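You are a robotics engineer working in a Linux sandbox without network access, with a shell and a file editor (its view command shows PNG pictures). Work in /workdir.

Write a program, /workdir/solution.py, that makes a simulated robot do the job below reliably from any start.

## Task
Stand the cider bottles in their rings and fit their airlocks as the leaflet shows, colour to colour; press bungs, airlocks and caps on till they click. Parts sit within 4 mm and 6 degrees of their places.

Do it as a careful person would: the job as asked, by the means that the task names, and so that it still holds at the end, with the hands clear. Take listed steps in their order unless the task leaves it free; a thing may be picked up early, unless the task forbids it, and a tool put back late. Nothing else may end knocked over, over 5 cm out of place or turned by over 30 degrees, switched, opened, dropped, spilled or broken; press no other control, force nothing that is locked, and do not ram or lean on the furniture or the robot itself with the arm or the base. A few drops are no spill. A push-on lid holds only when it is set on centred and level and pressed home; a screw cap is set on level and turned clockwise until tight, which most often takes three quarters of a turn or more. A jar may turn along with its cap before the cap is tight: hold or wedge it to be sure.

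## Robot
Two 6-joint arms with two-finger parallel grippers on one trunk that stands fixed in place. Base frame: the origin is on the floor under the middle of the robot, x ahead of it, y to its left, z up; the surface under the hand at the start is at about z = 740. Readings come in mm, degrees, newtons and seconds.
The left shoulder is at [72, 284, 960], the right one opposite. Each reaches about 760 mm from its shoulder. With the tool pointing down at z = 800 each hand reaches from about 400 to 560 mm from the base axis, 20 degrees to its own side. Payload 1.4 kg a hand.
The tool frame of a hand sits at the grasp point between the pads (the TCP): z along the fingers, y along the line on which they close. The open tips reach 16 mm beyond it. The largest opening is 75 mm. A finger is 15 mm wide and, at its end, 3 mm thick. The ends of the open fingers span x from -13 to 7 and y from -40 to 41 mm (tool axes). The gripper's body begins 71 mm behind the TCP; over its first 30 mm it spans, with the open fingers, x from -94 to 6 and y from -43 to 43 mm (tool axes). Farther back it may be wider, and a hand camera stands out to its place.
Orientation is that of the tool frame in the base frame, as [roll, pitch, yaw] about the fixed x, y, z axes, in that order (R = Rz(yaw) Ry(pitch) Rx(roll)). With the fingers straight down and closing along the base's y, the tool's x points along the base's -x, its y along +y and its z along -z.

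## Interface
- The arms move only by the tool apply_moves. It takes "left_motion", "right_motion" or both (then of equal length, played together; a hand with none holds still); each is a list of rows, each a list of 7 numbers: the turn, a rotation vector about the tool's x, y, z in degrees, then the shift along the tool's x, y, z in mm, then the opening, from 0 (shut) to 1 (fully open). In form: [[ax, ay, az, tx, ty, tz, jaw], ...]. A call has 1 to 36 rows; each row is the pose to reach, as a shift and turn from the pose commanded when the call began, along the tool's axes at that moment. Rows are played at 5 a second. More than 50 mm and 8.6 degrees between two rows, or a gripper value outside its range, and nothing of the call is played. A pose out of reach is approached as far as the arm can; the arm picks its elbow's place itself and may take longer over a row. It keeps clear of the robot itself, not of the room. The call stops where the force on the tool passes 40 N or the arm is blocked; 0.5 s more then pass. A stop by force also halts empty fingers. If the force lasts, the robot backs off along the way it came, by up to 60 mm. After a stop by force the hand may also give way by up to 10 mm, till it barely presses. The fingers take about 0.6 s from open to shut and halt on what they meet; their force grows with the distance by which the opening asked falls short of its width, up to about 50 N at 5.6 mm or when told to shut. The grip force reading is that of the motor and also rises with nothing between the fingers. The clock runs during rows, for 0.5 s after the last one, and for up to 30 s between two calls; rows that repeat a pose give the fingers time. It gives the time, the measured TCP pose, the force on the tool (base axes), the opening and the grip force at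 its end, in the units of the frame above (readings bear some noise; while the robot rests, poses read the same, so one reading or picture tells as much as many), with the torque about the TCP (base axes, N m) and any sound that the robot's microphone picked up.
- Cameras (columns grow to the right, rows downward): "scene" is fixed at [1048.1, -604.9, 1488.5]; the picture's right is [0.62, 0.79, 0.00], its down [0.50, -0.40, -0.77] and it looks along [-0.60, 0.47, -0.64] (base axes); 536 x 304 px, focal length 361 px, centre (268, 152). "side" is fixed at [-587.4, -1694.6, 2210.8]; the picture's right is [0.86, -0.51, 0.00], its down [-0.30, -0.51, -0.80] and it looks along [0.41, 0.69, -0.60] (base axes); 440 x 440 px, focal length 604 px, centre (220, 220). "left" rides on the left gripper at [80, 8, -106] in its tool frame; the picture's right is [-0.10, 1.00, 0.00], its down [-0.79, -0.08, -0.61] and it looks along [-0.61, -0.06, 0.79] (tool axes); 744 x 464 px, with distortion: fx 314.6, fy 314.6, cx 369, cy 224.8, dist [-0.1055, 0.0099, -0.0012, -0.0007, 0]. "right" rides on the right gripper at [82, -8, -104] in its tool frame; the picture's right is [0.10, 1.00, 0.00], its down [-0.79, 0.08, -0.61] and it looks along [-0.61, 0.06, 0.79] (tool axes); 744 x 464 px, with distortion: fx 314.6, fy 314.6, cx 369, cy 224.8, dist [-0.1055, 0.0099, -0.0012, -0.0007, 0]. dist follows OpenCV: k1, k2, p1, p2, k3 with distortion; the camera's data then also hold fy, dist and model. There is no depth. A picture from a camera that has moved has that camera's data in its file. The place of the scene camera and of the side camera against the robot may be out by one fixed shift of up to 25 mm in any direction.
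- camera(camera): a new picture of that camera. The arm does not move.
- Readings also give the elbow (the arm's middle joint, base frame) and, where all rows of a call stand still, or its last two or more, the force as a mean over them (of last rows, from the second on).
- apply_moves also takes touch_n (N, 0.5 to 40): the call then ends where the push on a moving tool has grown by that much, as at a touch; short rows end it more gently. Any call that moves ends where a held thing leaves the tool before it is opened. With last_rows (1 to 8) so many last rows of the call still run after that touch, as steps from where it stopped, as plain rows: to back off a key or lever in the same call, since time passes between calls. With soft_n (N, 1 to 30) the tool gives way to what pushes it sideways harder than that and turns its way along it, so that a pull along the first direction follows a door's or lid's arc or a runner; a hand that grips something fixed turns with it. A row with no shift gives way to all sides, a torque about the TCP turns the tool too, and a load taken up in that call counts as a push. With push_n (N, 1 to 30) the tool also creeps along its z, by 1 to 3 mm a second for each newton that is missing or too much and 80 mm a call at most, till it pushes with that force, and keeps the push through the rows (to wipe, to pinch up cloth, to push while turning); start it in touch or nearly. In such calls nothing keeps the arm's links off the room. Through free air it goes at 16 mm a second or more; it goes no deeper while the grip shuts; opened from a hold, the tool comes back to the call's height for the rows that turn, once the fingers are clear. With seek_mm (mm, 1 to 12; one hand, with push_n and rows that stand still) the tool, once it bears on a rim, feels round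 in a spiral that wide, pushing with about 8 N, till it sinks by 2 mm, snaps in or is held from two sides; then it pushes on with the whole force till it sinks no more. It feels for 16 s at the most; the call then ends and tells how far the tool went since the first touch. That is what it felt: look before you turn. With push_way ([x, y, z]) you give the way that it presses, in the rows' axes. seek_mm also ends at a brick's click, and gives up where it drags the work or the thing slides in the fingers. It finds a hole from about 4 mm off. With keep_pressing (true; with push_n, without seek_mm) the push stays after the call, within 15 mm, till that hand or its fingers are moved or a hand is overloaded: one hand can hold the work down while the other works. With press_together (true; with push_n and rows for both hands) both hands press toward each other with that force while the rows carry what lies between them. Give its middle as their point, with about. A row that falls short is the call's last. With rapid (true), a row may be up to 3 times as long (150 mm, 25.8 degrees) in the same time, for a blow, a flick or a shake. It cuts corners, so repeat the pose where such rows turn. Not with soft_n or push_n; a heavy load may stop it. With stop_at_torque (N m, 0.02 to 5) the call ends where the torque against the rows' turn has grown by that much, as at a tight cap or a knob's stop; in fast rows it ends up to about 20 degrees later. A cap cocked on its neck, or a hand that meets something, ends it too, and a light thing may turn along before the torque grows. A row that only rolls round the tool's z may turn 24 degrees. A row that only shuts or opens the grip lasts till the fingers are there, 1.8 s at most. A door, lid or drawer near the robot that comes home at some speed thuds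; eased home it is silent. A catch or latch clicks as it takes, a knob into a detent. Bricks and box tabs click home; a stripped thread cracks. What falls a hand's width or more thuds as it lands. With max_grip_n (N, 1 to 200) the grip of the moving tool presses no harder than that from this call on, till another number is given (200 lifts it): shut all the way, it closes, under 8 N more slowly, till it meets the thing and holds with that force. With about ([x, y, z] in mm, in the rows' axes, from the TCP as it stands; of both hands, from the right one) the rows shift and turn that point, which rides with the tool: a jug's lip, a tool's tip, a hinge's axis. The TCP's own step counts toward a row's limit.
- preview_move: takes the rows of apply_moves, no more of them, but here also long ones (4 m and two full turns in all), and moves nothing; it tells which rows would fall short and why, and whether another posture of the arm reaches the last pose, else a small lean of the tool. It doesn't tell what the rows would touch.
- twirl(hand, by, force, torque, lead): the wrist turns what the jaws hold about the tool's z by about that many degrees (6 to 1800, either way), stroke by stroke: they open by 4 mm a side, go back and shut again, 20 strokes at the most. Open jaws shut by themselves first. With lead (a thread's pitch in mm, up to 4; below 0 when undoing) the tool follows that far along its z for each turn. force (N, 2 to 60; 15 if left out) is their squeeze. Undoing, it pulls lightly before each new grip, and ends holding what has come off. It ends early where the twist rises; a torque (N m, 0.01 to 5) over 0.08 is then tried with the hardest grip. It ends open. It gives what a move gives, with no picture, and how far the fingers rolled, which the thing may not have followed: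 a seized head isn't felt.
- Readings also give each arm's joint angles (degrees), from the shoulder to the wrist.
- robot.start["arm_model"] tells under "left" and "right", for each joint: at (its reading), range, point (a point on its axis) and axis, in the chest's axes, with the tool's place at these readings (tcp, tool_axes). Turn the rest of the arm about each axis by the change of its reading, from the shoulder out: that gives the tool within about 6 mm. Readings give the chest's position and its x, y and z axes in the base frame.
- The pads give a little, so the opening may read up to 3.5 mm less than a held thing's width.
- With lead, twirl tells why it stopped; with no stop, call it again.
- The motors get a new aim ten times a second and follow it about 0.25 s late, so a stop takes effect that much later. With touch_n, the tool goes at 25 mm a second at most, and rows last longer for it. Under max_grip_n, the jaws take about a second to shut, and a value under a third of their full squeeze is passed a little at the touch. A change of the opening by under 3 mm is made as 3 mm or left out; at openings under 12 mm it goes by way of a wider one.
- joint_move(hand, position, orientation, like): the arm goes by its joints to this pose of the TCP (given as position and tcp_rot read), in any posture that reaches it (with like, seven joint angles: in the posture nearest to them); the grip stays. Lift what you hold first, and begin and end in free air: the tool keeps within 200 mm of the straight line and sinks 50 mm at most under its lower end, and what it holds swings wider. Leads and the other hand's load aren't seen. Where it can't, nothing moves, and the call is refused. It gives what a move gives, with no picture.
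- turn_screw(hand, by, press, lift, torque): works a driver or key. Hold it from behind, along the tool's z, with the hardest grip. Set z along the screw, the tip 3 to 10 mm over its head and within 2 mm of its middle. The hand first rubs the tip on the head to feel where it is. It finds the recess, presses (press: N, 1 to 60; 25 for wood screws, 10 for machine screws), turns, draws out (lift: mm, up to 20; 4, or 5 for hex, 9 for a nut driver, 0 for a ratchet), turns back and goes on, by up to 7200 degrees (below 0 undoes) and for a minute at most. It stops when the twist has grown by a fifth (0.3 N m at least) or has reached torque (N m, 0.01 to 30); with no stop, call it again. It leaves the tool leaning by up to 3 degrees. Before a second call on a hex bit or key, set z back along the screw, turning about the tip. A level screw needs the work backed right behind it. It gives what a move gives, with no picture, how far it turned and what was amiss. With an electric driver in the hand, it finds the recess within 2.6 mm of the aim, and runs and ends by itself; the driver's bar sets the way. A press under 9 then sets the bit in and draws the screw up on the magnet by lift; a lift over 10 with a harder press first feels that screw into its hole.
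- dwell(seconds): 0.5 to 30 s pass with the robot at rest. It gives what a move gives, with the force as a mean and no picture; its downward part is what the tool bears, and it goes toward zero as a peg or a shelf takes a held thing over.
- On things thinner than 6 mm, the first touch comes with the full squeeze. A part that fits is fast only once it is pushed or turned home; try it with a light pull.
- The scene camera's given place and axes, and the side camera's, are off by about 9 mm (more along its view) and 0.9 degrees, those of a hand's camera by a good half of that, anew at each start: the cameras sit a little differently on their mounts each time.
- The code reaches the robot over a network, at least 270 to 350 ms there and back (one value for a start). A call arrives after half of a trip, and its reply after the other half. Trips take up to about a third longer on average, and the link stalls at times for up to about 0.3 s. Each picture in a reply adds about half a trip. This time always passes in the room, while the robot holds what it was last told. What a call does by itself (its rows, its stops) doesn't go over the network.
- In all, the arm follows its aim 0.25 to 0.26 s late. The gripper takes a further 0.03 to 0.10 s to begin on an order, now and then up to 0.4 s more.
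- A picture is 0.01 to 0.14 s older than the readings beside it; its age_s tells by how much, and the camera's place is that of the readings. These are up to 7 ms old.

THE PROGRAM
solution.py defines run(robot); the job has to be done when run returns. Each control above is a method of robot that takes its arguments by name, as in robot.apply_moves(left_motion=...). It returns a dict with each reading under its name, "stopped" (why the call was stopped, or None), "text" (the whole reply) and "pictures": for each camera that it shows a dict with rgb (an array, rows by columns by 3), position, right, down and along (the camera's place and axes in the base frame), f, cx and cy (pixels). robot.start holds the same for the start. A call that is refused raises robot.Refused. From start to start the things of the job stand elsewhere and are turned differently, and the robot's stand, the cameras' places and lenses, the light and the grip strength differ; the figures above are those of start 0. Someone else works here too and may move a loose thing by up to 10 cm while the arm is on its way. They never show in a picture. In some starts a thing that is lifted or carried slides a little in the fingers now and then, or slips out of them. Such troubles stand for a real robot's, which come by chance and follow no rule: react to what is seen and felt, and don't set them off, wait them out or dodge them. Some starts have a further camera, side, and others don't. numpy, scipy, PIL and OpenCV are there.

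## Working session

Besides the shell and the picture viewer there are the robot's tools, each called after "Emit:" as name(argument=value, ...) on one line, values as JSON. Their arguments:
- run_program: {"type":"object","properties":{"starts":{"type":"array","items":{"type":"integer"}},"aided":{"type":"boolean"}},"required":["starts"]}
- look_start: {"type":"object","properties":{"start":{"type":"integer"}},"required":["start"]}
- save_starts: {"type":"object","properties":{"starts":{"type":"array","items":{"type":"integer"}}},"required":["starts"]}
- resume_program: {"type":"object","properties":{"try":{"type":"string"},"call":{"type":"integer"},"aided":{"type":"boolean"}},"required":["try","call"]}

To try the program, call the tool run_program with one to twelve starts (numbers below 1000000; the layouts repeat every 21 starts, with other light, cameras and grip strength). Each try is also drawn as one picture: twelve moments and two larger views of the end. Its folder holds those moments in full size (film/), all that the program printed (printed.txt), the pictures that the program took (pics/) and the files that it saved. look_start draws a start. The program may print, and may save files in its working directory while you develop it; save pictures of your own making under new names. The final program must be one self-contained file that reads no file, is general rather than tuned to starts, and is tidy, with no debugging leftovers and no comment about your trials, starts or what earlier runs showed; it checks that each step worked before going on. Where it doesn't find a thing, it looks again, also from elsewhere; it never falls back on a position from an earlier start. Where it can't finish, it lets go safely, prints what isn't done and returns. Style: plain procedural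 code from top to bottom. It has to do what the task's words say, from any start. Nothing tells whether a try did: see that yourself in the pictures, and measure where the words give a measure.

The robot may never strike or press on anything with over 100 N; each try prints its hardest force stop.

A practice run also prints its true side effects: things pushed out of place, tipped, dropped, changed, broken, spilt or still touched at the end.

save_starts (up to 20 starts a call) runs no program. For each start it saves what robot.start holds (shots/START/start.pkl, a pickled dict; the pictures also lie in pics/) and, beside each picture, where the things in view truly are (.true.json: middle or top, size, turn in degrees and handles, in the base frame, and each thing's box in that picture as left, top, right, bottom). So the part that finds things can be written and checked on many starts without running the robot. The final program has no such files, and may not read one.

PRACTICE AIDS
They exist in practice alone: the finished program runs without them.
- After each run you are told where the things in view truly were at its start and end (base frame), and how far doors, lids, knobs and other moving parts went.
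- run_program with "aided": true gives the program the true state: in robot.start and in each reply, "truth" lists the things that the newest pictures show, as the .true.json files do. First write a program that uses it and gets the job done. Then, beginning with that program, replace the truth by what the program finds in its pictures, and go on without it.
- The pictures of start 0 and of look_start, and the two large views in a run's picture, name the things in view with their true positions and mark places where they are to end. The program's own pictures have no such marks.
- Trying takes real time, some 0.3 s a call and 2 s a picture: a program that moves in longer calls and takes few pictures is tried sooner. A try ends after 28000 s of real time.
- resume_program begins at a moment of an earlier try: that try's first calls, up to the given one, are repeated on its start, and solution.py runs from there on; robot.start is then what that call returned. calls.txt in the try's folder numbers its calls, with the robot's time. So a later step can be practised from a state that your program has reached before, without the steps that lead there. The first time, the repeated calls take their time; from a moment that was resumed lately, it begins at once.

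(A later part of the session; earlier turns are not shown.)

```bash
cd /workdir && cat src/2_see.py
```

```text
# ---------------------------------------------------------------- the filter

def new_world(robot):
    """Set up both arms and all things of the job, none of them found yet."""
    world.robot, world.clicks, world.leaflet = robot, 0, None
    world.arms = [Record(name=name, base=np.array([60, side * 300, 960.0]), side=side, slot=k * ERRORS,
                         errors=ERROR_MEAN.copy(), last_q=None, trim=np.zeros(6), jaw=1.0, load=None, burden=0.0,
                         parked=False)
                  for k, (name, side) in enumerate((("left", 1), ("right", -1)))]
    names = [(kind, colour) for kind in ("ring", "bottle", "bung", "cap", "airlock") for colour in COLOURS]
    names += [("rack", "yellow")] + [("float", "white")] * 3
    world.things = [Record(kind=kind, colour=colour, slot=2 * ERRORS + 6 * k, pose=None, holder=None,
                           stack=[kind], seat=None, fitted=False, failures=0, last_seen=np.array([450, 0, TABLE]), safe_at=0 * X, laid_ready=False)
                    for k, (kind, colour) in enumerate(names)]
    world.cov = np.zeros((2 * ERRORS + 6 * len(names),) * 2)
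    take_readings(robot.start)
    for arm in world.arms:
        root = np.eye(ERRORS)
        root[FOOT, OFFSET][:3] = -jacobian(arm, HOME, forward(arm, HOME)[0])[:3]
        own = slice(arm.slot, arm.slot + ERRORS)
        world.cov[own, own] = root * ERROR_SIGMA ** 2 @ root.T
        arm.command = read_joints(arm)
        arm.mount = compose(invert(arm.reading), given_pose(robot.start["pictures"][arm.name]))


def the(kind, colour):
    return next(t for t in world.things if t.kind == kind and t.colour == colour)


def slots(thing):
    return slice(thing.slot, thing.slot + 6)


def assume(thing, pose, sigma, holder=None):
    """Forget what was known of a thing's pose and start from this one."""
    thing.pose, thing.holder = pose, holder
    world.cov[slots(thing), :] = world.cov[:, slots(thing)] = 0
    loosen(thing, sigma)


def loosen(thing, sigma):
    """Allow that a thing has shifted and turned: about the TCP if held, about its middle if it lies."""
    root = np.eye(6)
    if thing.holder or not is_standing(thing.pose):
        root[:3, 3:] = np.radians(np.cross(np.eye(3), thing.pose[0] - (0 if thing.holder else middle_of(thing))).T)
    world.cov[slots(thing), slots(thing)] += root * np.square(sigma, dtype=float) @ root.T


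def let_play(arm, q):
    """Joint play is forgotten as the joints travel."""
    if arm.last_q is not None:
        keep = np.exp(-np.abs(q - arm.last_q).max() / 25 - 0.1)
        play = np.arange(ERRORS)[PLAY] + arm.slot
        arm.errors[PLAY] *= keep
        world.cov[play, :] *= keep
        world.cov[:, play] *= keep
        world.cov[play, play] += (1 - keep ** 2) * ERROR_SIGMA[PLAY] ** 2
    arm.last_q = q


def sensitivity(view, thing, pose):
    """How the thing's pose against the camera, and the edge bias, depend on the filter's state."""
    A = np.zeros((10, len(world.cov)))
    own = A[:, view.arm.slot:view.arm.slot + ERRORS]
    R = view.tool[1]
    own[:3, MOUNT] = np.hstack([-R, -np.radians(np.cross(R.T, pose[0] - view.camera[0]).T)])
    own[3:6, MOUNT] = np.hstack([0 * R, -R])
    own[6, BIAS] = 1
    if thing.holder:
        A[:6, slots(thing)] = np.kron(np.eye(2), R)
    else:
        own[:6, OFFSET] = own[:6, PLAY] = -jacobian(view.arm, view.q, pose[0])
        own[:6, SAG] = own[:6, OFFSET] * weight_torques(view.arm, view.q)
        own[:6, FOOT] = -np.eye(6)
        own[:3, FOOT][:, 3:] = -np.radians(np.cross(np.eye(3), pose[0] - view.arm.base).T)
        A[:6, slots(thing)] = np.eye(6)
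    return A


def correct(step):
    for arm in world.arms:
        arm.errors += step[arm.slot:arm.slot + ERRORS]
    for thing in world.things:
        if thing.pose:
            thing.pose = moved(thing.pose, step[slots(thing)])


def moved(pose, twist):
    return pose[0] + twist[:3], turn(twist[3:6]) @ pose[1]


def absorb(view, match):
    """Take a match into the filter."""
    gain = world.cov @ match.A.T
    correct(gain @ match.pull)
    world.cov -= gain @ match.weight @ gain.T
    world.cov = (world.cov + world.cov.T) / 2
    place_camera(view)


# ---------------------------------------------------------------- pictures

def take_readings(reply):
    for arm in world.arms:
        roll, pitch, yaw = reply[arm.name + "_tcp_rot"]
        arm.reading = np.array(reply[arm.name + "_position"], float), turn(Z * yaw) @ turn(Y * pitch) @ turn(X * roll)
        arm.width = reply[arm.name + "_gripper_width"]


def read_joints(arm):
    return inverse(arm, *arm.reading)


def given_pose(picture):
    u, _, vt = np.linalg.svd(np.array([picture["right"], picture["down"], picture["along"]], float).T)
    return np.array(picture["position"], float), u @ vt


def make_view(arm, picture):
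    """A picture with its camera and its colour fields; the camera's given place renews the arm's reading."""
    arm.reading = compose(given_pose(picture), invert(arm.mount))
    view = Record(arm=arm, lens=picture, q=read_joints(arm), width=arm.width)
    view.rgb = cv2.GaussianBlur(picture["rgb"].astype(np.float32), (0, 0), 0.6)
    r, g, b = cv2.split(cv2.GaussianBlur(view.rgb, (0, 0), 0.6))
    scale = np.maximum(np.maximum(r, g), b) + 20
    tints = {"red": r - g - 1.2 * np.maximum(g - b, 0), "green": g - np.maximum(r, b),
             "blue": b - np.maximum(r, 0.5 * (r + g)), "yellow": g - b - np.maximum(r - g, 0)}
    view.tints = {colour: tint / scale for colour, tint in tints.items()}
    for tint in view.tints.values():
        tint -= np.median(tint[:200:4, ::4])
    view.tints["dark"] = -np.log(scale) / 3
    place_camera(view)
    return view


def place_camera(view):
    view.tool = true_pose(view.arm, view.q)
    view.camera = compose(view.tool, moved(view.arm.mount, view.arm.errors[MOUNT]))


def project(view, points):
    local = (points - view.camera[0]) @ view.camera[1]
    depth = np.maximum(local[..., 2], 1)
    x, y = local[..., 0] / depth, local[..., 1] / depth
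    k1, k2, p1, p2, k3 = view.lens["dist"]
    r2 = np.minimum(x * x + y * y, 4)
    gain = 1 + r2 * (k1 + r2 * (k2 + r2 * k3))
    u = x * gain + 2 * p1 * x * y + p2 * (r2 + 2 * x * x)
    v = y * gain + 2 * p2 * x * y + p1 * (r2 + 2 * y * y)
    return np.stack([view.lens["f"] * u + view.lens["cx"], view.lens["fy"] * v + view.lens["cy"]], -1)


def cast(view, pixels, height):
    """The points at this height that these pixels show."""
    lens = view.lens
    K = np.array([[lens["f"], 0, lens["cx"]], [0, lens["fy"], lens["cy"]], [0, 0, 1]])
    flat = cv2.undistortPoints(np.reshape(pixels, (-1, 1, 2)).astype(float), K, np.array(lens["dist"], float))[:, 0]
    rays = np.c_[flat, np.ones(len(flat))] @ view.camera[1].T
    return view.camera[0] + rays * ((height - view.camera[0][2]) / np.minimum(rays[:, 2:], -1e-3))


def sample(image, pixels):
    grid = pixels.reshape(len(pixels), -1, 2).astype(np.float32)
    values = cv2.remap(image, grid, None, cv2.INTER_LINEAR, borderMode=cv2.BORDER_REPLICATE)
    return values.reshape(pixels.shape[:-1] + image.shape[2:])


def lookup(mask, pixels):
    u, v = np.rint(pixels).astype(int).T
    return mask[np.clip(v, 0, mask.shape[0] - 1), np.clip(u, 0, mask.shape[1] - 1)]


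def in_front(view, points):
    return ((points - view.camera[0]) @ view.camera[1][:, 2]).min() > 10


def rim(view, points):
    """Points every few pixels round a convex piece's silhouette, and the way the silhouette runs."""
    local = (points - view.camera[0]) @ view.camera[1]
    flat = (local[:, :2] / np.maximum(local[:, 2:], 10) * view.lens["f"]).astype(np.float32)
    corners = cv2.convexHull(flat, returnPoints=False).ravel()
    corners = np.r_[corners, corners[0]]
    lengths = norm(np.diff(flat[corners], axis=0)) + 1e-6
    marks = np.r_[0, np.cumsum(lengths)]
    at = np.linspace(0, marks[-1], int(np.clip(marks[-1] / 3, 12, 90)), endpoint=False) + 1e-7
    k = np.searchsorted(marks, at) - 1
    runs = np.diff(points[corners], axis=0)[k]
    return points[corners][k] + runs * ((at - marks[k]) / lengths[k])[:, None], unit(runs)


def paint(mask, view, points, value):
    cv2.fillPoly(mask, [np.clip(project(view, points) * 8, -3e4, 3e4).astype(np.int32)], value, shift=3)


def pose_in(view, thing):
    return compose(view.tool, thing.pose) if thing.holder else thing.pose


def pieces_of(thing, pose):
    parts = [(kind, SEAT[kind] if k else 0) for k, kind in enumerate(thing.stack) if k == 0 or kind != "float"]
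    return [(pose[0] + (points + Z * height) @ pose[1].T, coloured)
            for kind, height in parts for points, coloured in PIECES[kind]]


def paint_thing(mask, view, thing):
    for points, _ in pieces_of(thing, pose_in(view, thing)):
        paint(mask, view, rim(view, points)[0], 1)


def mark_hidden(view):
    """Note what the palm hides, what the whole hand hides, and the foremost thing and colour at each pixel."""
    mask = np.ones(view.rgb.shape[:2], np.uint8)
    mask[1:-1, 1:-1] = 0
    grow = np.ones((9, 9), np.uint8)
    paint(mask, view, rim(view, view.tool[0] + PALM @ view.tool[1].T)[0], 1)
    view.behind_palm = cv2.dilate(mask, grow)
    for side in (1, -1):
        paint(mask, view, rim(view, view.tool[0] + finger(FINGER_BODY, view.width, side) @ view.tool[1].T)[0], 1)
    if view.arm.load:
        paint_thing(mask, view, view.arm.load)
    view.behind_hand = cv2.dilate(mask, grow)
    view.nearest, view.owner, view.hue = np.full(mask.shape, 1e6, np.float32), np.zeros_like(mask), np.zeros_like(mask)
    pieces = [(1e6 if thing.kind == "ring" else norm(points.mean(0) - view.camera[0]), points, coloured, thing)
              for thing in world.things if thing.pose and not thing.holder
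              for points, coloured in pieces_of(thing, thing.pose)]
    for distance, points, coloured, thing in sorted(pieces, key=lambda piece: -piece[0]):
        if in_front(view, points):
            points = rim(view, points)[0]
            paint(view.nearest, view, points, distance)
            paint(view.owner, view, points, thing.slot)
            paint(view.hue, view, points, coloured * HUES.index(thing.colour))


def normals_at(view, points, runs):
    pixels = project(view, points)
    tangents = unit(project(view, points + 0.05 * runs) - pixels)
    return pixels, np.c_[tangents[:, 1], -tangents[:, 0]]


def outline(view, thing, pose):
    """The visible border of a thing's colour: points, pixels, outward normals, share in view, and a mask."""
    if thing.kind == "fingers":
        at = np.r_[np.linspace(0.2, 0.9, 8), 1.4, 1.6, 2.5, 2.5, np.linspace(3.15, 3.85, 8), np.linspace(4.2, 4.8, 6)]
        k = at.astype(int)
        runs = np.diff(FINGER_EDGE, axis=0)[k]
        edge = FINGER_EDGE[k] + runs * (at - k)[:, None]
        points = pose[0] + np.vstack([finger(edge, view.width, side) for side in (1, -1)]) @ pose[1].T
        runs = np.vstack([runs, runs * [-1, 1, -1]]) @ pose[1].T
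        return Record(points=points, share=1.0, **dict(zip(("pixels", "normals"), normals_at(view, points, runs))))
    pieces = sorted(pieces_of(thing, pose), key=lambda piece: -norm(piece[0].mean(0) - view.camera[0]))
    ids, rims = np.zeros(view.rgb.shape[:2], np.uint8), []
    for k, (points, coloured) in enumerate(pieces, 1):
        points, runs = rim(view, points)
        paint(ids, view, points, k)
        rims.append((points, runs, np.full(len(points), k)))
    points, runs, own = map(np.concatenate, zip(*rims))
    pixels, normals = normals_at(view, points, runs)
    coloured = np.array([False] + [piece[1] for piece in pieces])
    inside, outside = lookup(ids, pixels - 1.5 * normals), lookup(ids, pixels + 2 * normals)
    border = (inside == own) & (outside < own) & (coloured[own] != coloured[outside])
    shown = border & (lookup(view.behind_palm if thing.holder else view.behind_hand, pixels) == 0)
    covered = lookup(view.nearest, pixels) < norm(points - view.camera[0]) + 3
    shown &= ~covered | (lookup(view.owner, pixels) == thing.slot)
    normals[~coloured[own]] *= -1
    beside = pixels + 2.5 * normals
    shown &= (lookup(view.hue, beside) != HUES.index(thing.colour)) | (lookup(view.owner, beside) == thing.slot)
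    return Record(points=points[shown], pixels=pixels[shown], normals=normals[shown],
                  share=shown.sum() / max(border.sum(), len(own) * 0.25), ids=ids, coloured=coloured)


def contrast(view, colour, inner, outer):
    """0 to 1: how much these pairs of pixels look like the inside and the outside of a thing."""
    if colour == "white":
        a, b = sample(view.rgb, inner), sample(view.rgb, outer)
        pale = np.clip((a.min(-1) / (a.max(-1) + 1) - 0.5) * 10, 0, 1)
        return pale * np.clip((norm(a - b) / (norm(b) + 60) - 0.015) / 0.06, 0, 1)
    a, b = sample(view.tints[colour], inner), sample(view.tints[colour], outer)
    step = (a - b) / (0.15 + 0.3 * np.maximum(b, 0))
    return np.clip(step * (2 if colour == "yellow" else 1), 0, 1)


def best_shift(view, colour, line, reach):
    """The shift of an outline, within so many pixels, that lays it best on edges of this colour."""
    steps = np.linspace(-reach, reach, 2 * int(min(reach / 1.5, 20) + 1) + 1)
    shifts = np.stack(np.meshgrid(steps, steps), -1).reshape(-1, 2)
    every = len(line.pixels) // 50 + 1
    pixels, normals = line.pixels[::every] + shifts[:, None], line.normals[::every] * max(2, reach / 15)
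    scores = contrast(view, colour, pixels - normals, pixels + normals).mean(1) - 0.03 * norm(shifts) / reach
    return shifts[scores.argmax()], scores.max()


def edge_offsets(view, colour, line, span):
    """For each outline point, how far along its normal the edge lies, and whether there is one."""
    at = np.arange(-span - 2, span + 2.01, 0.5)
    pixels = line.pixels[:, None] + at[:, None] * line.normals[:, None]
    rgb = sample(view.rgb, pixels)
    gate = contrast(view, colour, pixels[:, :-8], pixels[:, 8:])
    strength = gate * norm(rgb[:, 2:-6] - rgb[:, 6:-2]) / (1 + (at[4:-4] / span) ** 2)
    k, rows = strength.argmax(1), np.arange(len(rgb))
    window = rgb[rows[:, None], k[:, None] + np.arange(9)]
    slope = np.maximum((np.diff(window, axis=1) * (window[:, -1] - window[:, 0])[:, None]).sum(-1), 0) ** 2 + 1e-6
    offsets = at[k + 4] + (slope * np.arange(-1.75, 2, 0.5)).sum(1) / slope.sum(1)
    return offsets, (gate[rows, k] > 0.45) & (np.abs(offsets) < span)


def fit(view, thing, reach=None):
    """Fit a thing's outline to the picture, starting from and held by what the filter knows."""
    start = pose_in(view, thing)
    line = outline(view, thing, start)
    if len(line.points) < 10 or line.share < 0.25:
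        return None
    A = sensitivity(view, thing, start)
    scale = view.lens["f"] / norm(line.points.mean(0) - view.camera[0])
    prior = A @ world.cov @ A.T + np.diag(np.r_[np.zeros(7), 0.25, 0.25, 0.2 + 0.12 * scale] ** 2)
    bias = view.arm.errors[BIAS]
    twist, pose = np.zeros(10), start
    for span in (None, 4, 2.5, 2):
        slope = np.stack([((project(view, line.points + 0.05 * axis) - line.pixels) * line.normals).sum(1) / 0.05
                          for axis in (X, Y, Z)], 1)
        ones = np.ones(len(slope))
        J = np.c_[slope, np.radians(np.cross(line.points - pose[0], slope)), ones, line.normals, ones]
        if span is None:
            reach = reach or np.clip(3.5 * np.sqrt(np.percentile(((J @ prior) * J).sum(1), 80)), 3, 70)
            shift, quality = best_shift(view, thing.colour, line, reach)
            if quality < 0.3:
                return None
            misses, weights = line.normals @ shift, ones / 4
        else:
            offsets, found = edge_offsets(view, thing.colour, line, span + (span == 4) * min(reach / 8, 3))
            misses = offsets - bias - J[:, 6:] @ twist[6:]
            weights = found / 0.25 * min(1, 60 / len(ones))
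        target, trust = misses + J @ twist, weights
        for _ in range(4):
            info = J.T @ (J * trust[:, None])
            ease = np.linalg.inv(np.eye(10) + info @ prior)
            pull = ease @ (J.T @ (trust * target))
            misses = target - J @ prior @ pull
            trust = weights / (1 + (misses / ((span or 4) * 0.3)) ** 2)
        twist = prior @ pull
        pose = moved(start, twist)
        if span != 2:
            line = outline(view, thing, pose)
            if len(line.points) < 10:
                return None
    good = found & (np.abs(misses) < 0.7 + 0.2 * scale)
    return Record(score=good.mean(), count=good.sum(), surprise=np.sqrt(max(pull @ twist, 0)), pose=pose, line=line,
                  A=A, pull=pull, weight=ease @ info, misses=misses, found=found)


def looks_right(view, thing, match):
    """Whether a fitted outline is filled as this kind of thing would be."""
    line, (p, R) = match.line, match.pose
    free = (view.behind_palm if thing.holder else view.behind_hand) == 0
    free &= (view.nearest > norm(p - view.camera[0])) | (view.owner == thing.slot)
    if thing.colour != "white":
        tint = view.tints[thing.colour]
        floor, least, most = {"ring": (0.25, 0.15, 0.92), "bottle": (0.08, 0.55, 1)}.get(thing.kind, (0.08, 0.7, 1))
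        inside = tint[line.coloured[line.ids] & free]
        if not len(inside) or not least <= (inside > floor).mean() <= most:
            return False
    if thing.kind in ("bung", "cap") and R[:, 2] @ unit(view.camera[0] - p) > 0.4:
        top = p + R[:, 2] * LENGTH[thing.kind]
        pixels = project(view, top + np.vstack([0 * X, lathe((0, 11.5))]) @ R.T)
        light = sample(view.rgb, pixels).sum(1)
        return not lookup(free, pixels)[0] or (light[0] < 0.82 * np.median(light[1:])) == (thing.kind == "bung")
    return True


def calibrate_on_fingers(arm, views):
    """Find where the camera sits on the hand from the outline of the open fingers."""
    picture = dict(views[-1].lens, rgb=np.mean([view.lens["rgb"] for view in views], axis=0))
    view = make_view(Record(**vars(arm)), picture)
    view.width = np.mean([view.width for view in views])
    fingers = Record(kind="fingers", colour="dark", pose=(0 * X, np.eye(3)), holder=arm, slot=len(world.cov) - 6)
    for _ in range(2):
        match = fit(view, fingers, 45)
        if match:
            absorb(view, match)
    return match
```

```bash
cd /workdir && cat src/3_find.py
```

```text
# ---------------------------------------------------------------- finding things

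# For each kind: the height of the middle of its colour, and the least area of it (mm2) worth a try.
PATCH = {"ring": (15, 1500), "bottle": (50, 900), "bung": (18, 450), "cap": (10, 550), "airlock": (17, 600),
         "float": (30, 150), "rack": (25, 4000)}


def in_workspace(points):
    reach = np.min([norm((points - arm.base)[..., :2]) for arm in world.arms], axis=0)
    return (reach < 790) & ((points[..., 0] > 130) | (np.abs(points[..., 1]) > 450))


def paleness(view):
    """How much bluer than its surroundings each pixel is: white things stand out from wood."""
    if "white" not in view.tints:
        blue = view.rgb[..., 2]
        view.tints["white"] = blue / (cv2.medianBlur(blue.astype(np.uint8), 61) + 8.0) - 1
    return view.tints["white"]


def seeds(view, thing, explained):
    """Middles of the patches of a thing's colour that no known thing explains."""
    tint, least = (paleness(view), 0.04) if thing.colour == "white" else (view.tints[thing.colour], 0.17)
    mask = (tint > least * (0.5 if thing.colour == "yellow" else 1)) & (explained == 0) & (view.behind_hand == 0)
    mask = cv2.morphologyEx(mask.astype(np.uint8), cv2.MORPH_OPEN, np.ones((2, 2) if thing.kind == "ring" else (3, 3)))
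    height, area = PATCH[thing.kind]
    height += TRAY if thing.kind == "ring" else TABLE
    found = []
    for contour in cv2.findContours(mask, cv2.RETR_EXTERNAL, cv2.CHAIN_APPROX_NONE)[0]:
        if len(contour) < 12:
            continue
        corner = contour[:, 0].min(0) - 1
        patch = np.zeros(contour[:, 0].max(0)[::-1] - corner[::-1] + 2, np.uint8)
        cv2.fillPoly(patch, [contour - corner], 1)
        middle = np.argwhere(patch).mean(0)[::-1] + corner
        centre, *beside = cast(view, middle + np.array([[0, 0], [1, 0], [0, 1]]), height)
        scale = view.lens["f"] / norm(centre - view.camera[0])
        size = patch.sum() / scale ** 2
        if not in_workspace(centre) or size < area * (0.25 if thing.kind in ("bung", "cap") else 0.7) or (thing.colour == "white" and size > 4000):
            continue
        found.append(centre)
        if size > 3 * area and thing.kind in ("bung", "cap", "airlock", "float"):
            depth = cv2.distanceTransform(patch, cv2.DIST_L2, 3)
            for _ in range(4):
                _, deepest, _, at = cv2.minMaxLoc(depth)
                point = cast(view, at + corner, height)[0]
                if deepest > 0.4 * RADIUS[thing.kind] * scale and norm(point - centre) > 14:
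                    found.append(point)
                cv2.circle(depth, at, int(28 * scale), 0, -1)
    return found


def resting_poses(thing, seed):
    """Poses, with their spread, in which a thing may rest round this point."""
    ground = np.r_[seed[:2], TRAY if thing.kind == "ring" else TABLE]
    if thing.kind == "airlock":
        return [((ground + 17 * Z + 52 * level(yaw), lying(yaw)), [200, 200, 3, 6, 6, 30]) for yaw in range(0, 360, 24)]
    if thing.kind == "rack":
        return [((ground, turn(Z * yaw)), [200, 200, 0.5, 0.2, 0.2, 30]) for yaw in range(0, 180, 12)]
    return [((ground, np.eye(3)), [200, 200, 0.4, 0.3, 0.3, 0])]


def is_clear(thing, pose):
    """No other loose thing is known to be at this very place."""
    return all(other is thing or not other.pose or other.holder or other.kind == "ring"
               or norm(middle_of(other) - middle_of(thing, pose)) > (32 if other.kind == "bottle" else 16)
               for other in world.things)


def middle_of(thing, pose=None):
    p, R = pose or thing.pose
    return p + R[:, 2] * LENGTH.get(thing.kind, 30) / 2


def remember():
    return world.cov.copy(), [arm.errors.copy() for arm in world.arms], [thing.pose for thing in world.things]


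def restore(memory):
    world.cov = memory[0].copy()
    for arm, errors in zip(world.arms, memory[1]):
        arm.errors = errors.copy()
    for thing, pose in zip(world.things, memory[2]):
        thing.pose = pose


def candidates(view, thing, near=None):
    """Poses in which a thing would explain an unexplained patch of its colour, the best first."""
    explained = np.zeros_like(view.behind_hand)
    for other in world.things:
        if other.pose and other is not thing and not other.holder:
            paint_thing(explained, view, other)
    tries, found, memory = [], [], remember()
    for seed in seeds(view, thing, cv2.dilate(explained, np.ones((3, 3)))):
        if near is None or norm((seed - near)[:2]) < 150:
            reach = 20 * view.lens["f"] / norm(seed - view.camera[0])
            lines = [(outline(view, thing, pose), pose, sigma) for pose, sigma in resting_poses(thing, seed)]
            ranked = [(best_shift(view, thing.colour, line, reach)[1], pose, sigma, reach)
                      for line, pose, sigma in lines if line.share > 0.35 and len(line.points) >= 10]
            tries += sorted(ranked, key=lambda t: -t[0])[:5]
    for _, pose, sigma, reach in sorted(tries, key=lambda t: -t[0])[:10]:
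        assume(thing, pose, sigma)
        match = fit(view, thing, reach)
        if (match and match.score > 0.65 and match.line.share > 0.35 and match.surprise < 4
                and is_clear(thing, match.pose) and looks_right(view, thing, match)):
            found.append((match, pose, sigma))
        restore(memory)
    return sorted(found, key=lambda f: -f[0].score * f[0].line.share)


def track(view, thing):
    """Match a known thing where it is expected."""
    match = fit(view, thing)
    if match and match.score > 0.5 and match.count >= 10 and match.surprise < 4.5 and (
            thing.holder or len(thing.stack) > 1 or looks_right(view, thing, match)):
        absorb(view, match)
        return match


def study(view, first=()):
    """Update all things that a picture shows; gives their matches by slot."""
    let_play(view.arm, view.q)
    place_camera(view)
    mark_hidden(view)
    shown = [t for t in world.things if t.pose and t.holder in (None, view.arm)]
    matches = {t.slot: track(view, t) for t in sorted(shown, key=lambda t: all(t is not f for f in first))}
    return {slot: match for slot, match in matches.items() if match}


def support(thing, views):
    """How strongly these pictures speak for the thing's pose (above 0) or against it."""
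    total = 0.0
    for view in views:
        place_camera(view)
        share = outline(view, thing, thing.pose).share
        if share > 0.3:
            match = track(view, thing)
            total += share * ((match.score ** 2 if match else 0) - 0.3)
    return total


def locate(thing, views, near=None):
    """Find a thing afresh: of all poses that some picture suggests, take the one that most pictures bear out."""
    thing.pose = thing.holder = None
    for view in views:
        place_camera(view)
        mark_hidden(view)
    memory, tried, best = remember(), [], (0.2, None)
    for view in views:
        place_camera(view)
        for match, pose, sigma in candidates(view, thing, near):
            if all(norm(match.pose[0] - p) > 5 for p in tried):
                tried.append(match.pose[0])
                assume(thing, pose, sigma)
                absorb(view, match)
                total = match.line.share * (match.score ** 2 - 0.3) + support(thing, [v for v in views if v is not view])
                best = max(best, (total, remember()), key=lambda b: b[0])
                restore(memory)
                place_camera(view)
        if best[0] > 4:
            break
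    restore(best[1] or memory)
    return best[1] is not None


def find_leaflet(views):
    """The standing leaflet as a leaning box (pose, half sizes), from its bottom edge; None if no picture shows it."""
    edges = []
    for view in views:
        place_camera(view)
        pale = (paleness(view) > 0.07) & (view.behind_hand == 0) & (view.owner == 0)
        pale = cv2.morphologyEx(pale.astype(np.uint8), cv2.MORPH_OPEN, np.ones((2, 2)))
        for contour in cv2.findContours(pale, cv2.RETR_EXTERNAL, cv2.CHAIN_APPROX_SIMPLE)[0]:
            corners = cast(view, cv2.approxPolyDP(cv2.convexHull(contour), 4, True), TABLE)
            for a, b in zip(corners, np.roll(corners, 1, 0)):
                middle, back = (a + b) / 2, unit(np.cross(Z, b - a))
                back *= np.sign(back @ middle)
                faces_robot = back @ unit(middle * [1, 1, 0]) > 0.8 and 550 < norm(middle[:2]) < 950
                if 150 < norm(a - b) < 460 and faces_robot and ((corners - middle) @ back).max() > 100:
                    edges.append((a, b, back))
    if not edges:
        return None
    ends = np.array([edge[:2] for edge in edges])
    on_line = [np.abs((ends - a) @ back).max(1) < 10 for a, _, back in edges]
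    best = int(np.argmax([norm(ends[on, 0] - ends[on, 1]).sum() for on in on_line]))
    R = turn(Z * heading(edges[best][2])) @ turn(Y * 18)
    across = (ends[on_line[best]] - edges[best][0]) @ R[:, 1]
    centre = edges[best][0] + R @ [50, (across.min() + across.max()) / 2, 140]
    return (centre, R), np.array([50, max(np.ptp(across) / 2, 210), 160])


def map_table(views):
    """Calibrate both arms on their survey pictures and find all things in them."""
    for arm in world.arms:
        calibrate_on_fingers(arm, [view for view in views if view.arm is arm])
    blank = world.cov.copy()
    plain = [thing for thing in world.things if thing.kind in ("bung", "cap")]
    for view in views:
        study(view)
        for thing in plain:
            for match, pose, sigma in [] if thing.pose else candidates(view, thing)[:1]:
                if match.score > 0.85 and match.line.share > 0.9:
                    assume(thing, pose, sigma)
                    absorb(view, match)
    for thing in world.things:
        if thing.pose is None or support(thing, views) < 1:
            locate(thing, views)
    world.cov = blank
    for thing in world.things:
        if thing.pose:
            assume(thing, thing.pose, np.minimum(resting_poses(thing, X)[0][1], 4))
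    for view in views:
        study(view)
    world.leaflet = find_leaflet(views)
```

```bash
cd /workdir && cat src/4_plan.py
```

```text
# ---------------------------------------------------------------- collisions

def finger_balls():
    balls = []
    for z in (14.5, 7, 0, -12, -24, -37, -52):
        r = np.interp(z, [-55, -35, -12.7, 14.5], [11.3, 8.3, 3.6, 1.5])
        back = np.interp(z, [-52, -45, -10, 14.5], [-60, -55, -26, -6.5])
        balls += [[x, r, z, r] for x in np.linspace(6 - r, back + r, 3)]
    return np.array(balls)


# The hand as balls (x, y, z, radius) in the tool frame: one finger, then palm, wrist and camera.
FINGER_BALLS = finger_balls()
HAND_BALLS = np.array([[x, y, -86, 17] for x in (-9, -33, -57, -81) for y in (-28, 0, 28)]
                      + [[-86, y, -68, 11] for y in (-32, 0, 32)] + [[-44, y, -118, 30] for y in (-15, 15)]
                      + [[-44, 0, -166, 36], [15, 0, -112, 18], [50, 0, -112, 18], [88, -8, -116, 15], [88, 8, -116, 15]])
TABLE_SLAB = Record(pose=(np.array([0, 0, TABLE - 500]), np.eye(3)), half=np.array([3e3, 3e3, 500]), spare=0)
PLATFORM = Record(pose=(np.array([30, 0, 830.0]), np.eye(3)), half=np.array([130, 440, 30]), spare=5)
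TRUNK = Record(pose=(np.array([0, 0, 1200.0]), np.eye(3)), half=np.array([110, 110, 400]), spare=5)


def solids_of(thing, pose=None, stack=None, spare=4):
    """Boxes (three half sizes) and cylinders (two) that stand for a thing, with the room to spare round them."""
    pose = pose or thing.pose
    if thing.kind == "rack":
        return [Record(pose=compose(pose, (15 * Z, np.eye(3))), half=np.array([90, 30, 15]), spare=0)]
    solids = []
    for k, kind in enumerate(stack or thing.stack):
        for radius, low, high in CYLINDERS[kind]:
            centre = Z * ((SEAT[kind] if k else 0) + (low + high) / 2)
            solids.append(Record(pose=compose(pose, (centre, np.eye(3))), half=np.array([radius, (high - low) / 2]),
                                 spare=spare * (thing.kind == "bottle")))
    return solids


def tray_pose():
    rings = [the("ring", colour).pose[0] for colour in COLOURS]
    span = max((a - b for a in rings for b in rings), key=norm)
    return np.r_[np.mean(rings, axis=0)[:2], TABLE], turn(Z * heading(span))


def scene(*without):
    """Everything that an arm could hit."""
    solids = [TABLE_SLAB, PLATFORM, TRUNK]
    if all(the("ring", colour).pose for colour in COLOURS):
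        solids += [Record(pose=tray_pose(), half=np.array(half), spare=0) for half in ([150, 47, 20], [176, 10, 6])]
    if world.leaflet:
        solids.append(Record(pose=world.leaflet[0], half=world.leaflet[1], spare=0))
    for thing in world.things:
        if thing.pose and not thing.holder and all(thing is not other for other in without):
            solids += solids_of(thing)
    return solids


def gaps(points, radii, solids, enough=70):
    """Distance of each ball from the nearest solid."""
    flat, radii = points.reshape(-1, 3), np.broadcast_to(radii, points.shape[:-1]).ravel()
    nearest = np.full(len(flat), float(enough))
    for solid in solids:
        (centre, R), size = solid.pose, norm(solid.half) + solid.spare
        near = np.flatnonzero(flat[:, 2] - radii < centre[2] + size + nearest)
        near = near[norm(flat[near] - centre) - radii[near] < size + nearest[near]]
        local = np.abs((flat[near] - centre) @ R)
        beyond = (np.c_[norm(local[:, :2]), local[:, 2]] if len(solid.half) == 2 else local) - solid.half
        distance = norm(np.maximum(beyond, 0)) + np.minimum(beyond.max(1), 0) - radii[near] - solid.spare
        nearest[near] = np.minimum(nearest[near], distance)
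    return nearest.reshape(points.shape[:-1])


def balls_of(kind, pose):
    """Balls that fill a round thing."""
    balls = []
    for radius, low, high in CYLINDERS[kind]:
        r = min(radius, (high - low) / 2, 12)
        hoop = (radius - r) * level(np.arange(0, 360, 45.0 if radius > r else 360.0))
        balls += [np.r_[pose[0] + pose[1] @ (point + Z * h), r]
                  for h in np.linspace(low + r, high - r, int((high - low) / 30) + 2) for point in hoop]
    return np.array(balls)


def joints_for(arm, p, R):
    """About the joint readings at which the tool truly has these poses."""
    shift, back = invert(foot_error(arm))
    return inverse(arm, shift + p @ back.T, back @ R) - joint_error(arm, HOME)


def freedom(q):
    """Degrees to the nearest joint limit."""
    return np.minimum(q - LIMITS[0], LIMITS[1] - q).min(-1)


def clearance(arm, p, R, width, solids, load=None):
    """Least distance of arm, hand and load from the solids at each tool pose; very low out of reach."""
    q = joints_for(arm, p, R)
    room, fine = np.full(len(p), -99.0), freedom(q) > -1.5
    if fine.any():
        p, R, q, width = p[fine], R[fine], q[fine], np.broadcast_to(width, fine.shape)[fine]
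        balls = np.vstack([FINGER_BALLS, FINGER_BALLS * [1, -1, 1, 1], HAND_BALLS] + ([] if load is None else [load]))
        sides = np.sign(balls[:, 1]) * (np.arange(len(balls)) < 2 * len(FINGER_BALLS))
        centres = balls[:, :3] + (width[:, None] * sides / 2)[..., None] * Y
        ahead = level(q[:, 0])
        upper, last = (np.sin(a) * ahead + np.cos(a) * Z for a in np.radians([q[:, 1:2], q[:, 1:4].sum(1)[:, None]]))
        elbow = arm.base + LINKS[0, 0] * ahead + LINKS[1, 2] * upper
        wrist = p - R @ LINKS[5] - LINKS[3, 2] * last
        links = [elbow - 100 * upper, wrist + 37 * last] + [elbow + (wrist - elbow) * s for s in np.linspace(0, 1, 7)]
        points = np.hstack([p[:, None] + centres @ R.transpose(0, 2, 1), np.stack(links, 1)])
        room[fine] = gaps(points, np.r_[balls[:, 3], [40] * len(links)], solids).min(1)
    return room


# ---------------------------------------------------------------- paths

# A hand's place: heading, distance and height from its shoulder's axis, azimuth against that heading, tilt and bank.
PLACE_SCALE = np.array([7, 1, 1, 3, 4, 3.0])


def place_of(arm, pose):
    p, R = pose
    yaw, azimuth, bank = heading(p - arm.base), heading(R[:, 1]) - 90, np.degrees(np.arcsin(R[2, 1]))
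    tilt = np.degrees(np.arctan2(R[:, 2] @ level(azimuth), -R[:, 0] @ level(azimuth)))
    return np.array([yaw, norm((p - arm.base)[:2]), p[2], wrap(azimuth - yaw), tilt, bank])


def poses_at(arm, places):
    yaw, distance, height, swing, tilt, bank = np.moveaxis(places, -1, 0)
    p = arm.base * [1, 1, 0] + level(yaw) * distance[..., None] + Z * height[..., None]
    return p, aimed(yaw + swing, tilt, bank)


def detours(place, upright):
    """A place itself, then places above and behind it, some with the hand turned straight ahead."""
    shifts = np.c_[block((0, -12, 12), (0, -50, -110, -180, -250), (0, 50, 110, 170, 230, 290)), np.zeros((90, 3))]
    turns = [(0, place[4])] if upright else [(0, 22), (0, 45), (place[3] * 0.7, 40)]
    return np.vstack([place + shifts] + [(place + shifts) * [1, 1, 1, 0, 0, 0] + [0, 0, 0, *t, 0] for t in turns])


def find_path(arm, start, goal, width, solids, load=None, upright=False):
    """Places along a short way from start to goal that keeps well clear of everything; None if there is none."""
    solids = solids + [Record(pose=TABLE_SLAB.pose, half=TABLE_SLAB.half, spare=15)]
    ends = np.array([start, goal])
    end_room = clearance(arm, *poses_at(arm, ends), width, solids, load)
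    if end_room[1] < -50:
        return None

    def room_along(a, b):
        """The least room on the way, apart from what has to be put up with near the ends."""
        steps = a + np.linspace(0, 1, int(norm((b - a) * PLACE_SCALE) / 14) + 3)[1:, None] * (b - a)
        excused = (end_room - 1.5 + 0.2 * norm((steps[:, None] - ends) * PLACE_SCALE)).min(1)
        room = clearance(arm, *poses_at(arm, steps), width, solids, load)
        return np.min(room, where=room < excused, initial=70)

    if room_along(start, goal) > 40:
        return ends
    vias = [detours(end, upright) for end in ends]
    rooms = [np.r_[70, clearance(arm, *poses_at(arm, via[1:]), width, solids, load)] for via in vias]
    known = [np.arange(len(via)) == 0 for via in vias]
    first, last = (norm((via - via[0]) * PLACE_SCALE) + 50 * ~at_end for via, at_end in zip(vias, known))
    lengths = first[:, None] + last + norm((vias[0][:, None] - vias[1]) * PLACE_SCALE)
    order = np.transpose(np.unravel_index(np.argsort(lengths, axis=None), lengths.shape))
    for margin in (40, 22, 10):
        tries = skip = 0
        for pair in order[(rooms[0][order[:, 0]] > margin) & (rooms[1][order[:, 1]] > margin)]:
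            for via, room, done, k in zip(vias, rooms, known, pair):
                if not done[k] and min(rooms[0][pair[0]], rooms[1][pair[1]]) > margin:
                    room[k], done[k] = room_along(via[0], via[k]), True
            if min(rooms[0][pair[0]], rooms[1][pair[1]]) > margin and (skip := skip - 1) < 0:
                if room_along(vias[0][pair[0]], vias[1][pair[1]]) > margin:
                    return [start] + [via[k] for via, k in zip(vias, pair) if k] + [goal]
                tries += 1
                skip = tries ** 2 // 100
    return None


# ---------------------------------------------------------------- grasps

# Where each kind is held: height on its axis, how far beyond the TCP that point lies, and the squeeze (N).
HOLD = {"bottle": (131.5, 4, 40), "bung": (20.5, 10, 20), "airlock": (42, 4, 15), "float": (33, 10, 12), "cap": (11, 10, 12)}
GIRTH = {"bottle": 34, "bung": 34, "airlock": 34, "float": 22, "cap": 40}
MOUTH = {"bottle": 20, "bung": 145, "airlock": 159, "float": 225, "cap": 225}  # where a foot enters, over the tray
RELEASE = dict(SEAT, float=206)                                               # where that foot is let go
PRESS = {"bung": (26, 19), "airlock": (60, 54), "cap": (14, 22)}                # height pressed at, and the opening
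PRESS_GAP = {"bung": 18, "airlock": 42, "cap": 18}                            # where the hand looks first, above that
LEAN = {"bottle": 0.3, "bung": 1.5, "airlock": 3, "float": 1, "cap": 1.5}     # how far a part may lean when set on
HOVER, STANDOFF, EASY, BOTTLE_WEIGHT = 14, 65, 8, 4.3


def way_back(R):
    """The direction in which a hand draws back from a grasp."""
    return unit(Z - R[..., 2])


def upright_tilt(axis):
    """The tool's tilt at which this direction of the tool frame points up."""
    return np.degrees(np.arctan2(-axis[..., 0], -axis[..., 2]))


def ground_frame(pose):
    """A level frame at a thing's foot, turned with it if it lies."""
    return pose[0], np.eye(3) if is_standing(pose) else turn(Z * heading(-pose[1][:, 2]))


def grasp_choices(kind, pose, towards, awkward):
    """Columns of: azimuth, tilt, bank, skew of the jaws, height on the thing's axis, girth there, mm short of it."""
    height, girth = HOLD[kind][0], GIRTH[kind]
    if is_standing(pose):
        azimuths, holds = towards + np.arange(-110, 111, 10.0), [(height if pose[1][2, 2] > 0 else 8, girth)]
        banks, skews, shorts = [0], [0], [0, 0.17 * girth, 0.26 * girth][:2 + awkward]
    else:
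        azimuths, holds = heading(-pose[1][:, 2]) + np.array([0, 180]), [(height, girth)]
        banks, skews, shorts = [0], [0], [0]
        if awkward and kind == "airlock":
            holds += [(56, girth), (72, girth), (19, 17)]
        if awkward:
            banks, skews = [0, -10, 10, -20, 20, -28, 28], [0, -15, 15, -30, 30, -42, 42]
    grid = np.meshgrid(azimuths, np.r_[-32:36:4, 36:57:2.0], banks, skews, np.arange(len(holds)), shorts)
    azimuth, tilt, bank, skew, hold, short = (a.ravel() for a in grid)
    return np.vstack([azimuth + skew, tilt, bank, skew, np.array(holds).T[:, hold], short])


def grasps(arm, thing, pose, solids, awkward=False):
    """The ways to take a thing that are in reach and clear, the best first."""
    kind, towards = thing.kind, heading(pose[0] - arm.base)
    azimuth, tilt, bank, skew, height, girth, short = choices = grasp_choices(kind, pose, towards, awkward)
    R = aimed(azimuth, tilt, bank)
    depth = np.minimum(HOLD[kind][1] + np.abs(bank) / 3.5, 11)
    point = pose[0] + pose[1][:, 2] * height[:, None]
    p = point - R[..., 2] * depth[:, None] - level(azimuth) * short[:, None]
    slack = freedom(joints_for(arm, p, R))
    keep = (slack > 2 - awkward) & ((short == 0) | (norm((p - arm.base)[:, :2]) > 560))
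    keep &= (np.abs(skew) <= 15) | np.isin(height, (56, 19))
    p, R, point, slack = p[keep], R[keep], point[keep], slack[keep]
    azimuth, tilt, bank, skew, height, girth, short = choices[:, keep]
    own = solids_of(thing, pose, spare=0)
    above = [solid for solid in solids if solid is not TABLE_SLAB]
    found = []
    for extra in (20, 9):
        width = np.minimum(girth / np.cos(np.radians(skew)) + 15 * np.abs(np.tan(np.radians(skew))) + extra, 75)
        shut = np.where(skew == 0, girth + 8, width)
        fine = (clearance(arm, p, R, width, [TABLE_SLAB]) > 1) & (clearance(arm, p, R, shut, own) > 0.5)
        room = np.where(fine, 70.0, -99.0)
        for back in (0, 15, 35, STANDOFF):
            ok = room > 1
            way = p[ok] + back * way_back(R[ok])
            room[ok] = np.minimum(room[ok], clearance(arm, way, R[ok], width[ok], above) - back / 15)
        cost = (np.abs(wrap(azimuth - towards)) / 60 + np.abs(tilt - 15) / 20 + 12 / np.clip(room, 1, 14) + short / 2
                + 6 / slack + (extra < 20) + (bank / 12) ** 2 + (skew / 18) ** 2 + 2 * (girth < GIRTH[kind]))
        cost += np.random.default_rng(thing.failures).uniform(-1, 1, len(cost)) * min(thing.failures, 3) / 2
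        for k in np.flatnonzero(room > 1):
            square = compose(invert((p[k], R[k])), (point[k], turn(Z * skew[k])))
            found.append(Record(arm=arm, width=width[k], girth=girth[k], cost=cost[k], skew=skew[k],
                                tool=compose(invert(ground_frame(pose)), (p[k], R[k])),
                                held=compose(square, (pose[0] - point[k], pose[1])), info=choices[:, keep][:, k]))
    return sorted(found, key=lambda grasp: grasp.cost)


def holding(held, foot, R):
    """Tool pose(s) that put a held thing's foot here."""
    return foot - R @ held[0], R


def fitting(arm, kind, held, base, solids, spare=6):
    """The best (cost, tool rotation) with which to fit a held thing to the stack at base; None if there is none."""
    tilt = upright_tilt(held[1][:, 2])
    if not -10 < tilt < 84:
        return None
    swing, best_tilt = np.arange(-60, 61, 10.0), 66 if tilt > 58 else min(tilt, 30)
    azimuth = heading(base - arm.base) + swing
    low, R = holding(held, base + Z * RELEASE[kind], aimed(azimuth, tilt))
    high = low + Z * (MOUTH[kind] + HOVER + 4 - RELEASE[kind])
    room = np.minimum(clearance(arm, low, R, GIRTH[kind] + 20, solids),
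                      clearance(arm, high - 30 * level(azimuth), R, GIRTH[kind], solids, balls_of(kind, held)))
    slack = freedom(joints_for(arm, high, R))
    cost = np.abs(swing) / 40 + 20 / np.clip(room, 1, 25) + 10 / np.maximum(slack, 1) + abs(tilt - best_tilt) / 13
    cost[(room < spare / 2) | (slack < spare)] = np.inf
    return (cost.min(), R[cost.argmin()]) if np.isfinite(cost.min()) else None


def direct_plan(thing, pose, base, here, there):
    """The best grasp with which one hand can both take a thing and fit it, among these solids here and there."""
    best = None
    for arm in world.arms:
        fits = {}
        for grasp in grasps(arm, thing, pose, here) if norm((base - arm.base)[:2]) < 640 else []:
            key = round(upright_tilt(grasp.held[1][:, 2]))
            if grasp.cost > (best.cost if best else EASY):
                break
            if key not in fits:
                fits[key] = fitting(arm, thing.kind, grasp.held, base, there)
            if fits[key] and (best is None or grasp.cost + fits[key][0] < best.cost):
                best = Record(grasp=grasp, cost=grasp.cost + fits[key][0])
    return best


def any_grasp(thing, solids):
    """The best grasp of either hand, an awkward one if need be."""
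    found = []
    for awkward in (False, True):
        found += [grasp for arm in world.arms for grasp in grasps(arm, thing, thing.pose, solids, awkward)[:1]]
        if any(grasp.cost < EASY for grasp in found):
            break
    return min(found, key=lambda grasp: grasp.cost, default=None)


def pressing(kind, base, solids, handy):
    """The arm, tool pose and opening with which best to press a part home."""
    height, width = PRESS[kind]
    swing, tilt = (a.ravel() for a in np.meshgrid(np.arange(-40, 41, 10.0), np.arange(4, 45, 2.0)))
    options = []
    for arm in world.arms:
        R = aimed(heading(base - arm.base) + swing, tilt)
        p = base + Z * (SEAT[kind] + height) - R @ ([0, 0, 4] if kind == "airlock" else [4, 0, 14.6])
        slack = freedom(joints_for(arm, p + Z * PRESS_GAP[kind], R))
        room = clearance(arm, p, R, width, solids)
        cost = np.abs(swing) / 20 + tilt / 10 + 20 / np.clip(room, 1, 25) + 8 / np.maximum(slack, 1) + (arm is not handy)
        options += [(cost[k], arm, (p[k], R[k])) for k in np.flatnonzero((room > 4) & (slack > 4))]
    if not options:
        raise Setback("no room to press it")
    return min(options, key=lambda option: option[0])[1:] + (width,)


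def table_grid():
    """Points on the part of the table over which the things are spread."""
    centre, R = tray_pose()
    spread = (np.array([middle_of(thing) for thing in world.things if thing.pose]) - centre) @ R
    xs, ys = (np.linspace(low, high, int((high - low) / 24) + 2) for low, high in zip(spread.min(0)[:2], spread.max(0)))
    return centre + block(xs, ys, (0,)) @ R.T


def resting_place(arm, thing, base, later, keep_clear=None):
    """Where to put a held thing down so that it is easy to fit: its pose and the tool's rotation."""
    here = scene()
    room = gaps(world.table + 20 * Z, 0, [solid for solid in here + later if solid is not TABLE_SLAB], 120)
    spots, room = world.table[room > 50], room[room > 50]
    shared = np.max([norm((spots - other.base)[:, :2]) for other in world.arms], axis=0) < 500
    upright = upright_tilt(thing.pose[1][:, 2])
    fitter = min(world.arms, key=lambda other: norm(base - other.base))
    tries = []
    for turned in (0, 90, -90):
        tilt = wrap(upright + turned)
        if abs(tilt) > 57 or (thing.kind, bool(turned)) in (("airlock", False), ("bottle", True)):
            continue
        k, swing = (a.ravel() for a in np.meshgrid(np.arange(len(spots)), np.arange(-100, 101, 20.0)))
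        azimuth = heading(spots[k] - arm.base) + swing
        R = aimed(azimuth, tilt)
        axis = Z * (not turned) - level(azimuth) * np.sign(turned)
        foot = spots[k] + (Z * RADIUS[thing.kind] - axis * LENGTH[thing.kind] / 2) * bool(turned)
        outward = spots[k] - fitter.base
        cost = (np.abs(swing) / 80 + 150 / room[k] + shared[k] + np.abs(norm(outward[:, :2]) - 350) / 60
                + 1.5 * bool(turned) * (1 + np.maximum(0.3 - (axis * unit(outward)).sum(1), 0) * 2)
                + 8 / np.clip(freedom(joints_for(arm, *holding(thing.pose, foot, R))), 0.1, 20))
        if keep_clear:
            cost += 9 * (norm((spots[k] - middle_of(keep_clear))[:, :2]) < 230)
        order = np.argsort(cost)[:600]
        p = holding(thing.pose, foot[order], R[order])[0]
        fine = clearance(arm, p, R[order], GIRTH[thing.kind] + 20, [TABLE_SLAB]) > 0
        for lift in (25, 60):
            fine &= clearance(arm, p + Z * lift, R[order], GIRTH[thing.kind] + 20, here) > 18
        tries += [(cost[j], (foot[j], aligning(Z, axis[j])), R[j]) for j in order[fine][:60:4]]
    if not tries:
        raise Setback("no free place to put it down")
    rated = []
    for cost, pose, R in sorted(tries, key=lambda t: t[0]):
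        plan = direct_plan(thing, pose, base, here + later, later)
        rated.append((cost / 2 + (plan.cost if plan else 50), pose, R))
        if sum(rating[0] < 50 for rating in rated) >= 4:
            break
    return min(rated, key=lambda rating: rating[0])[1:]
```

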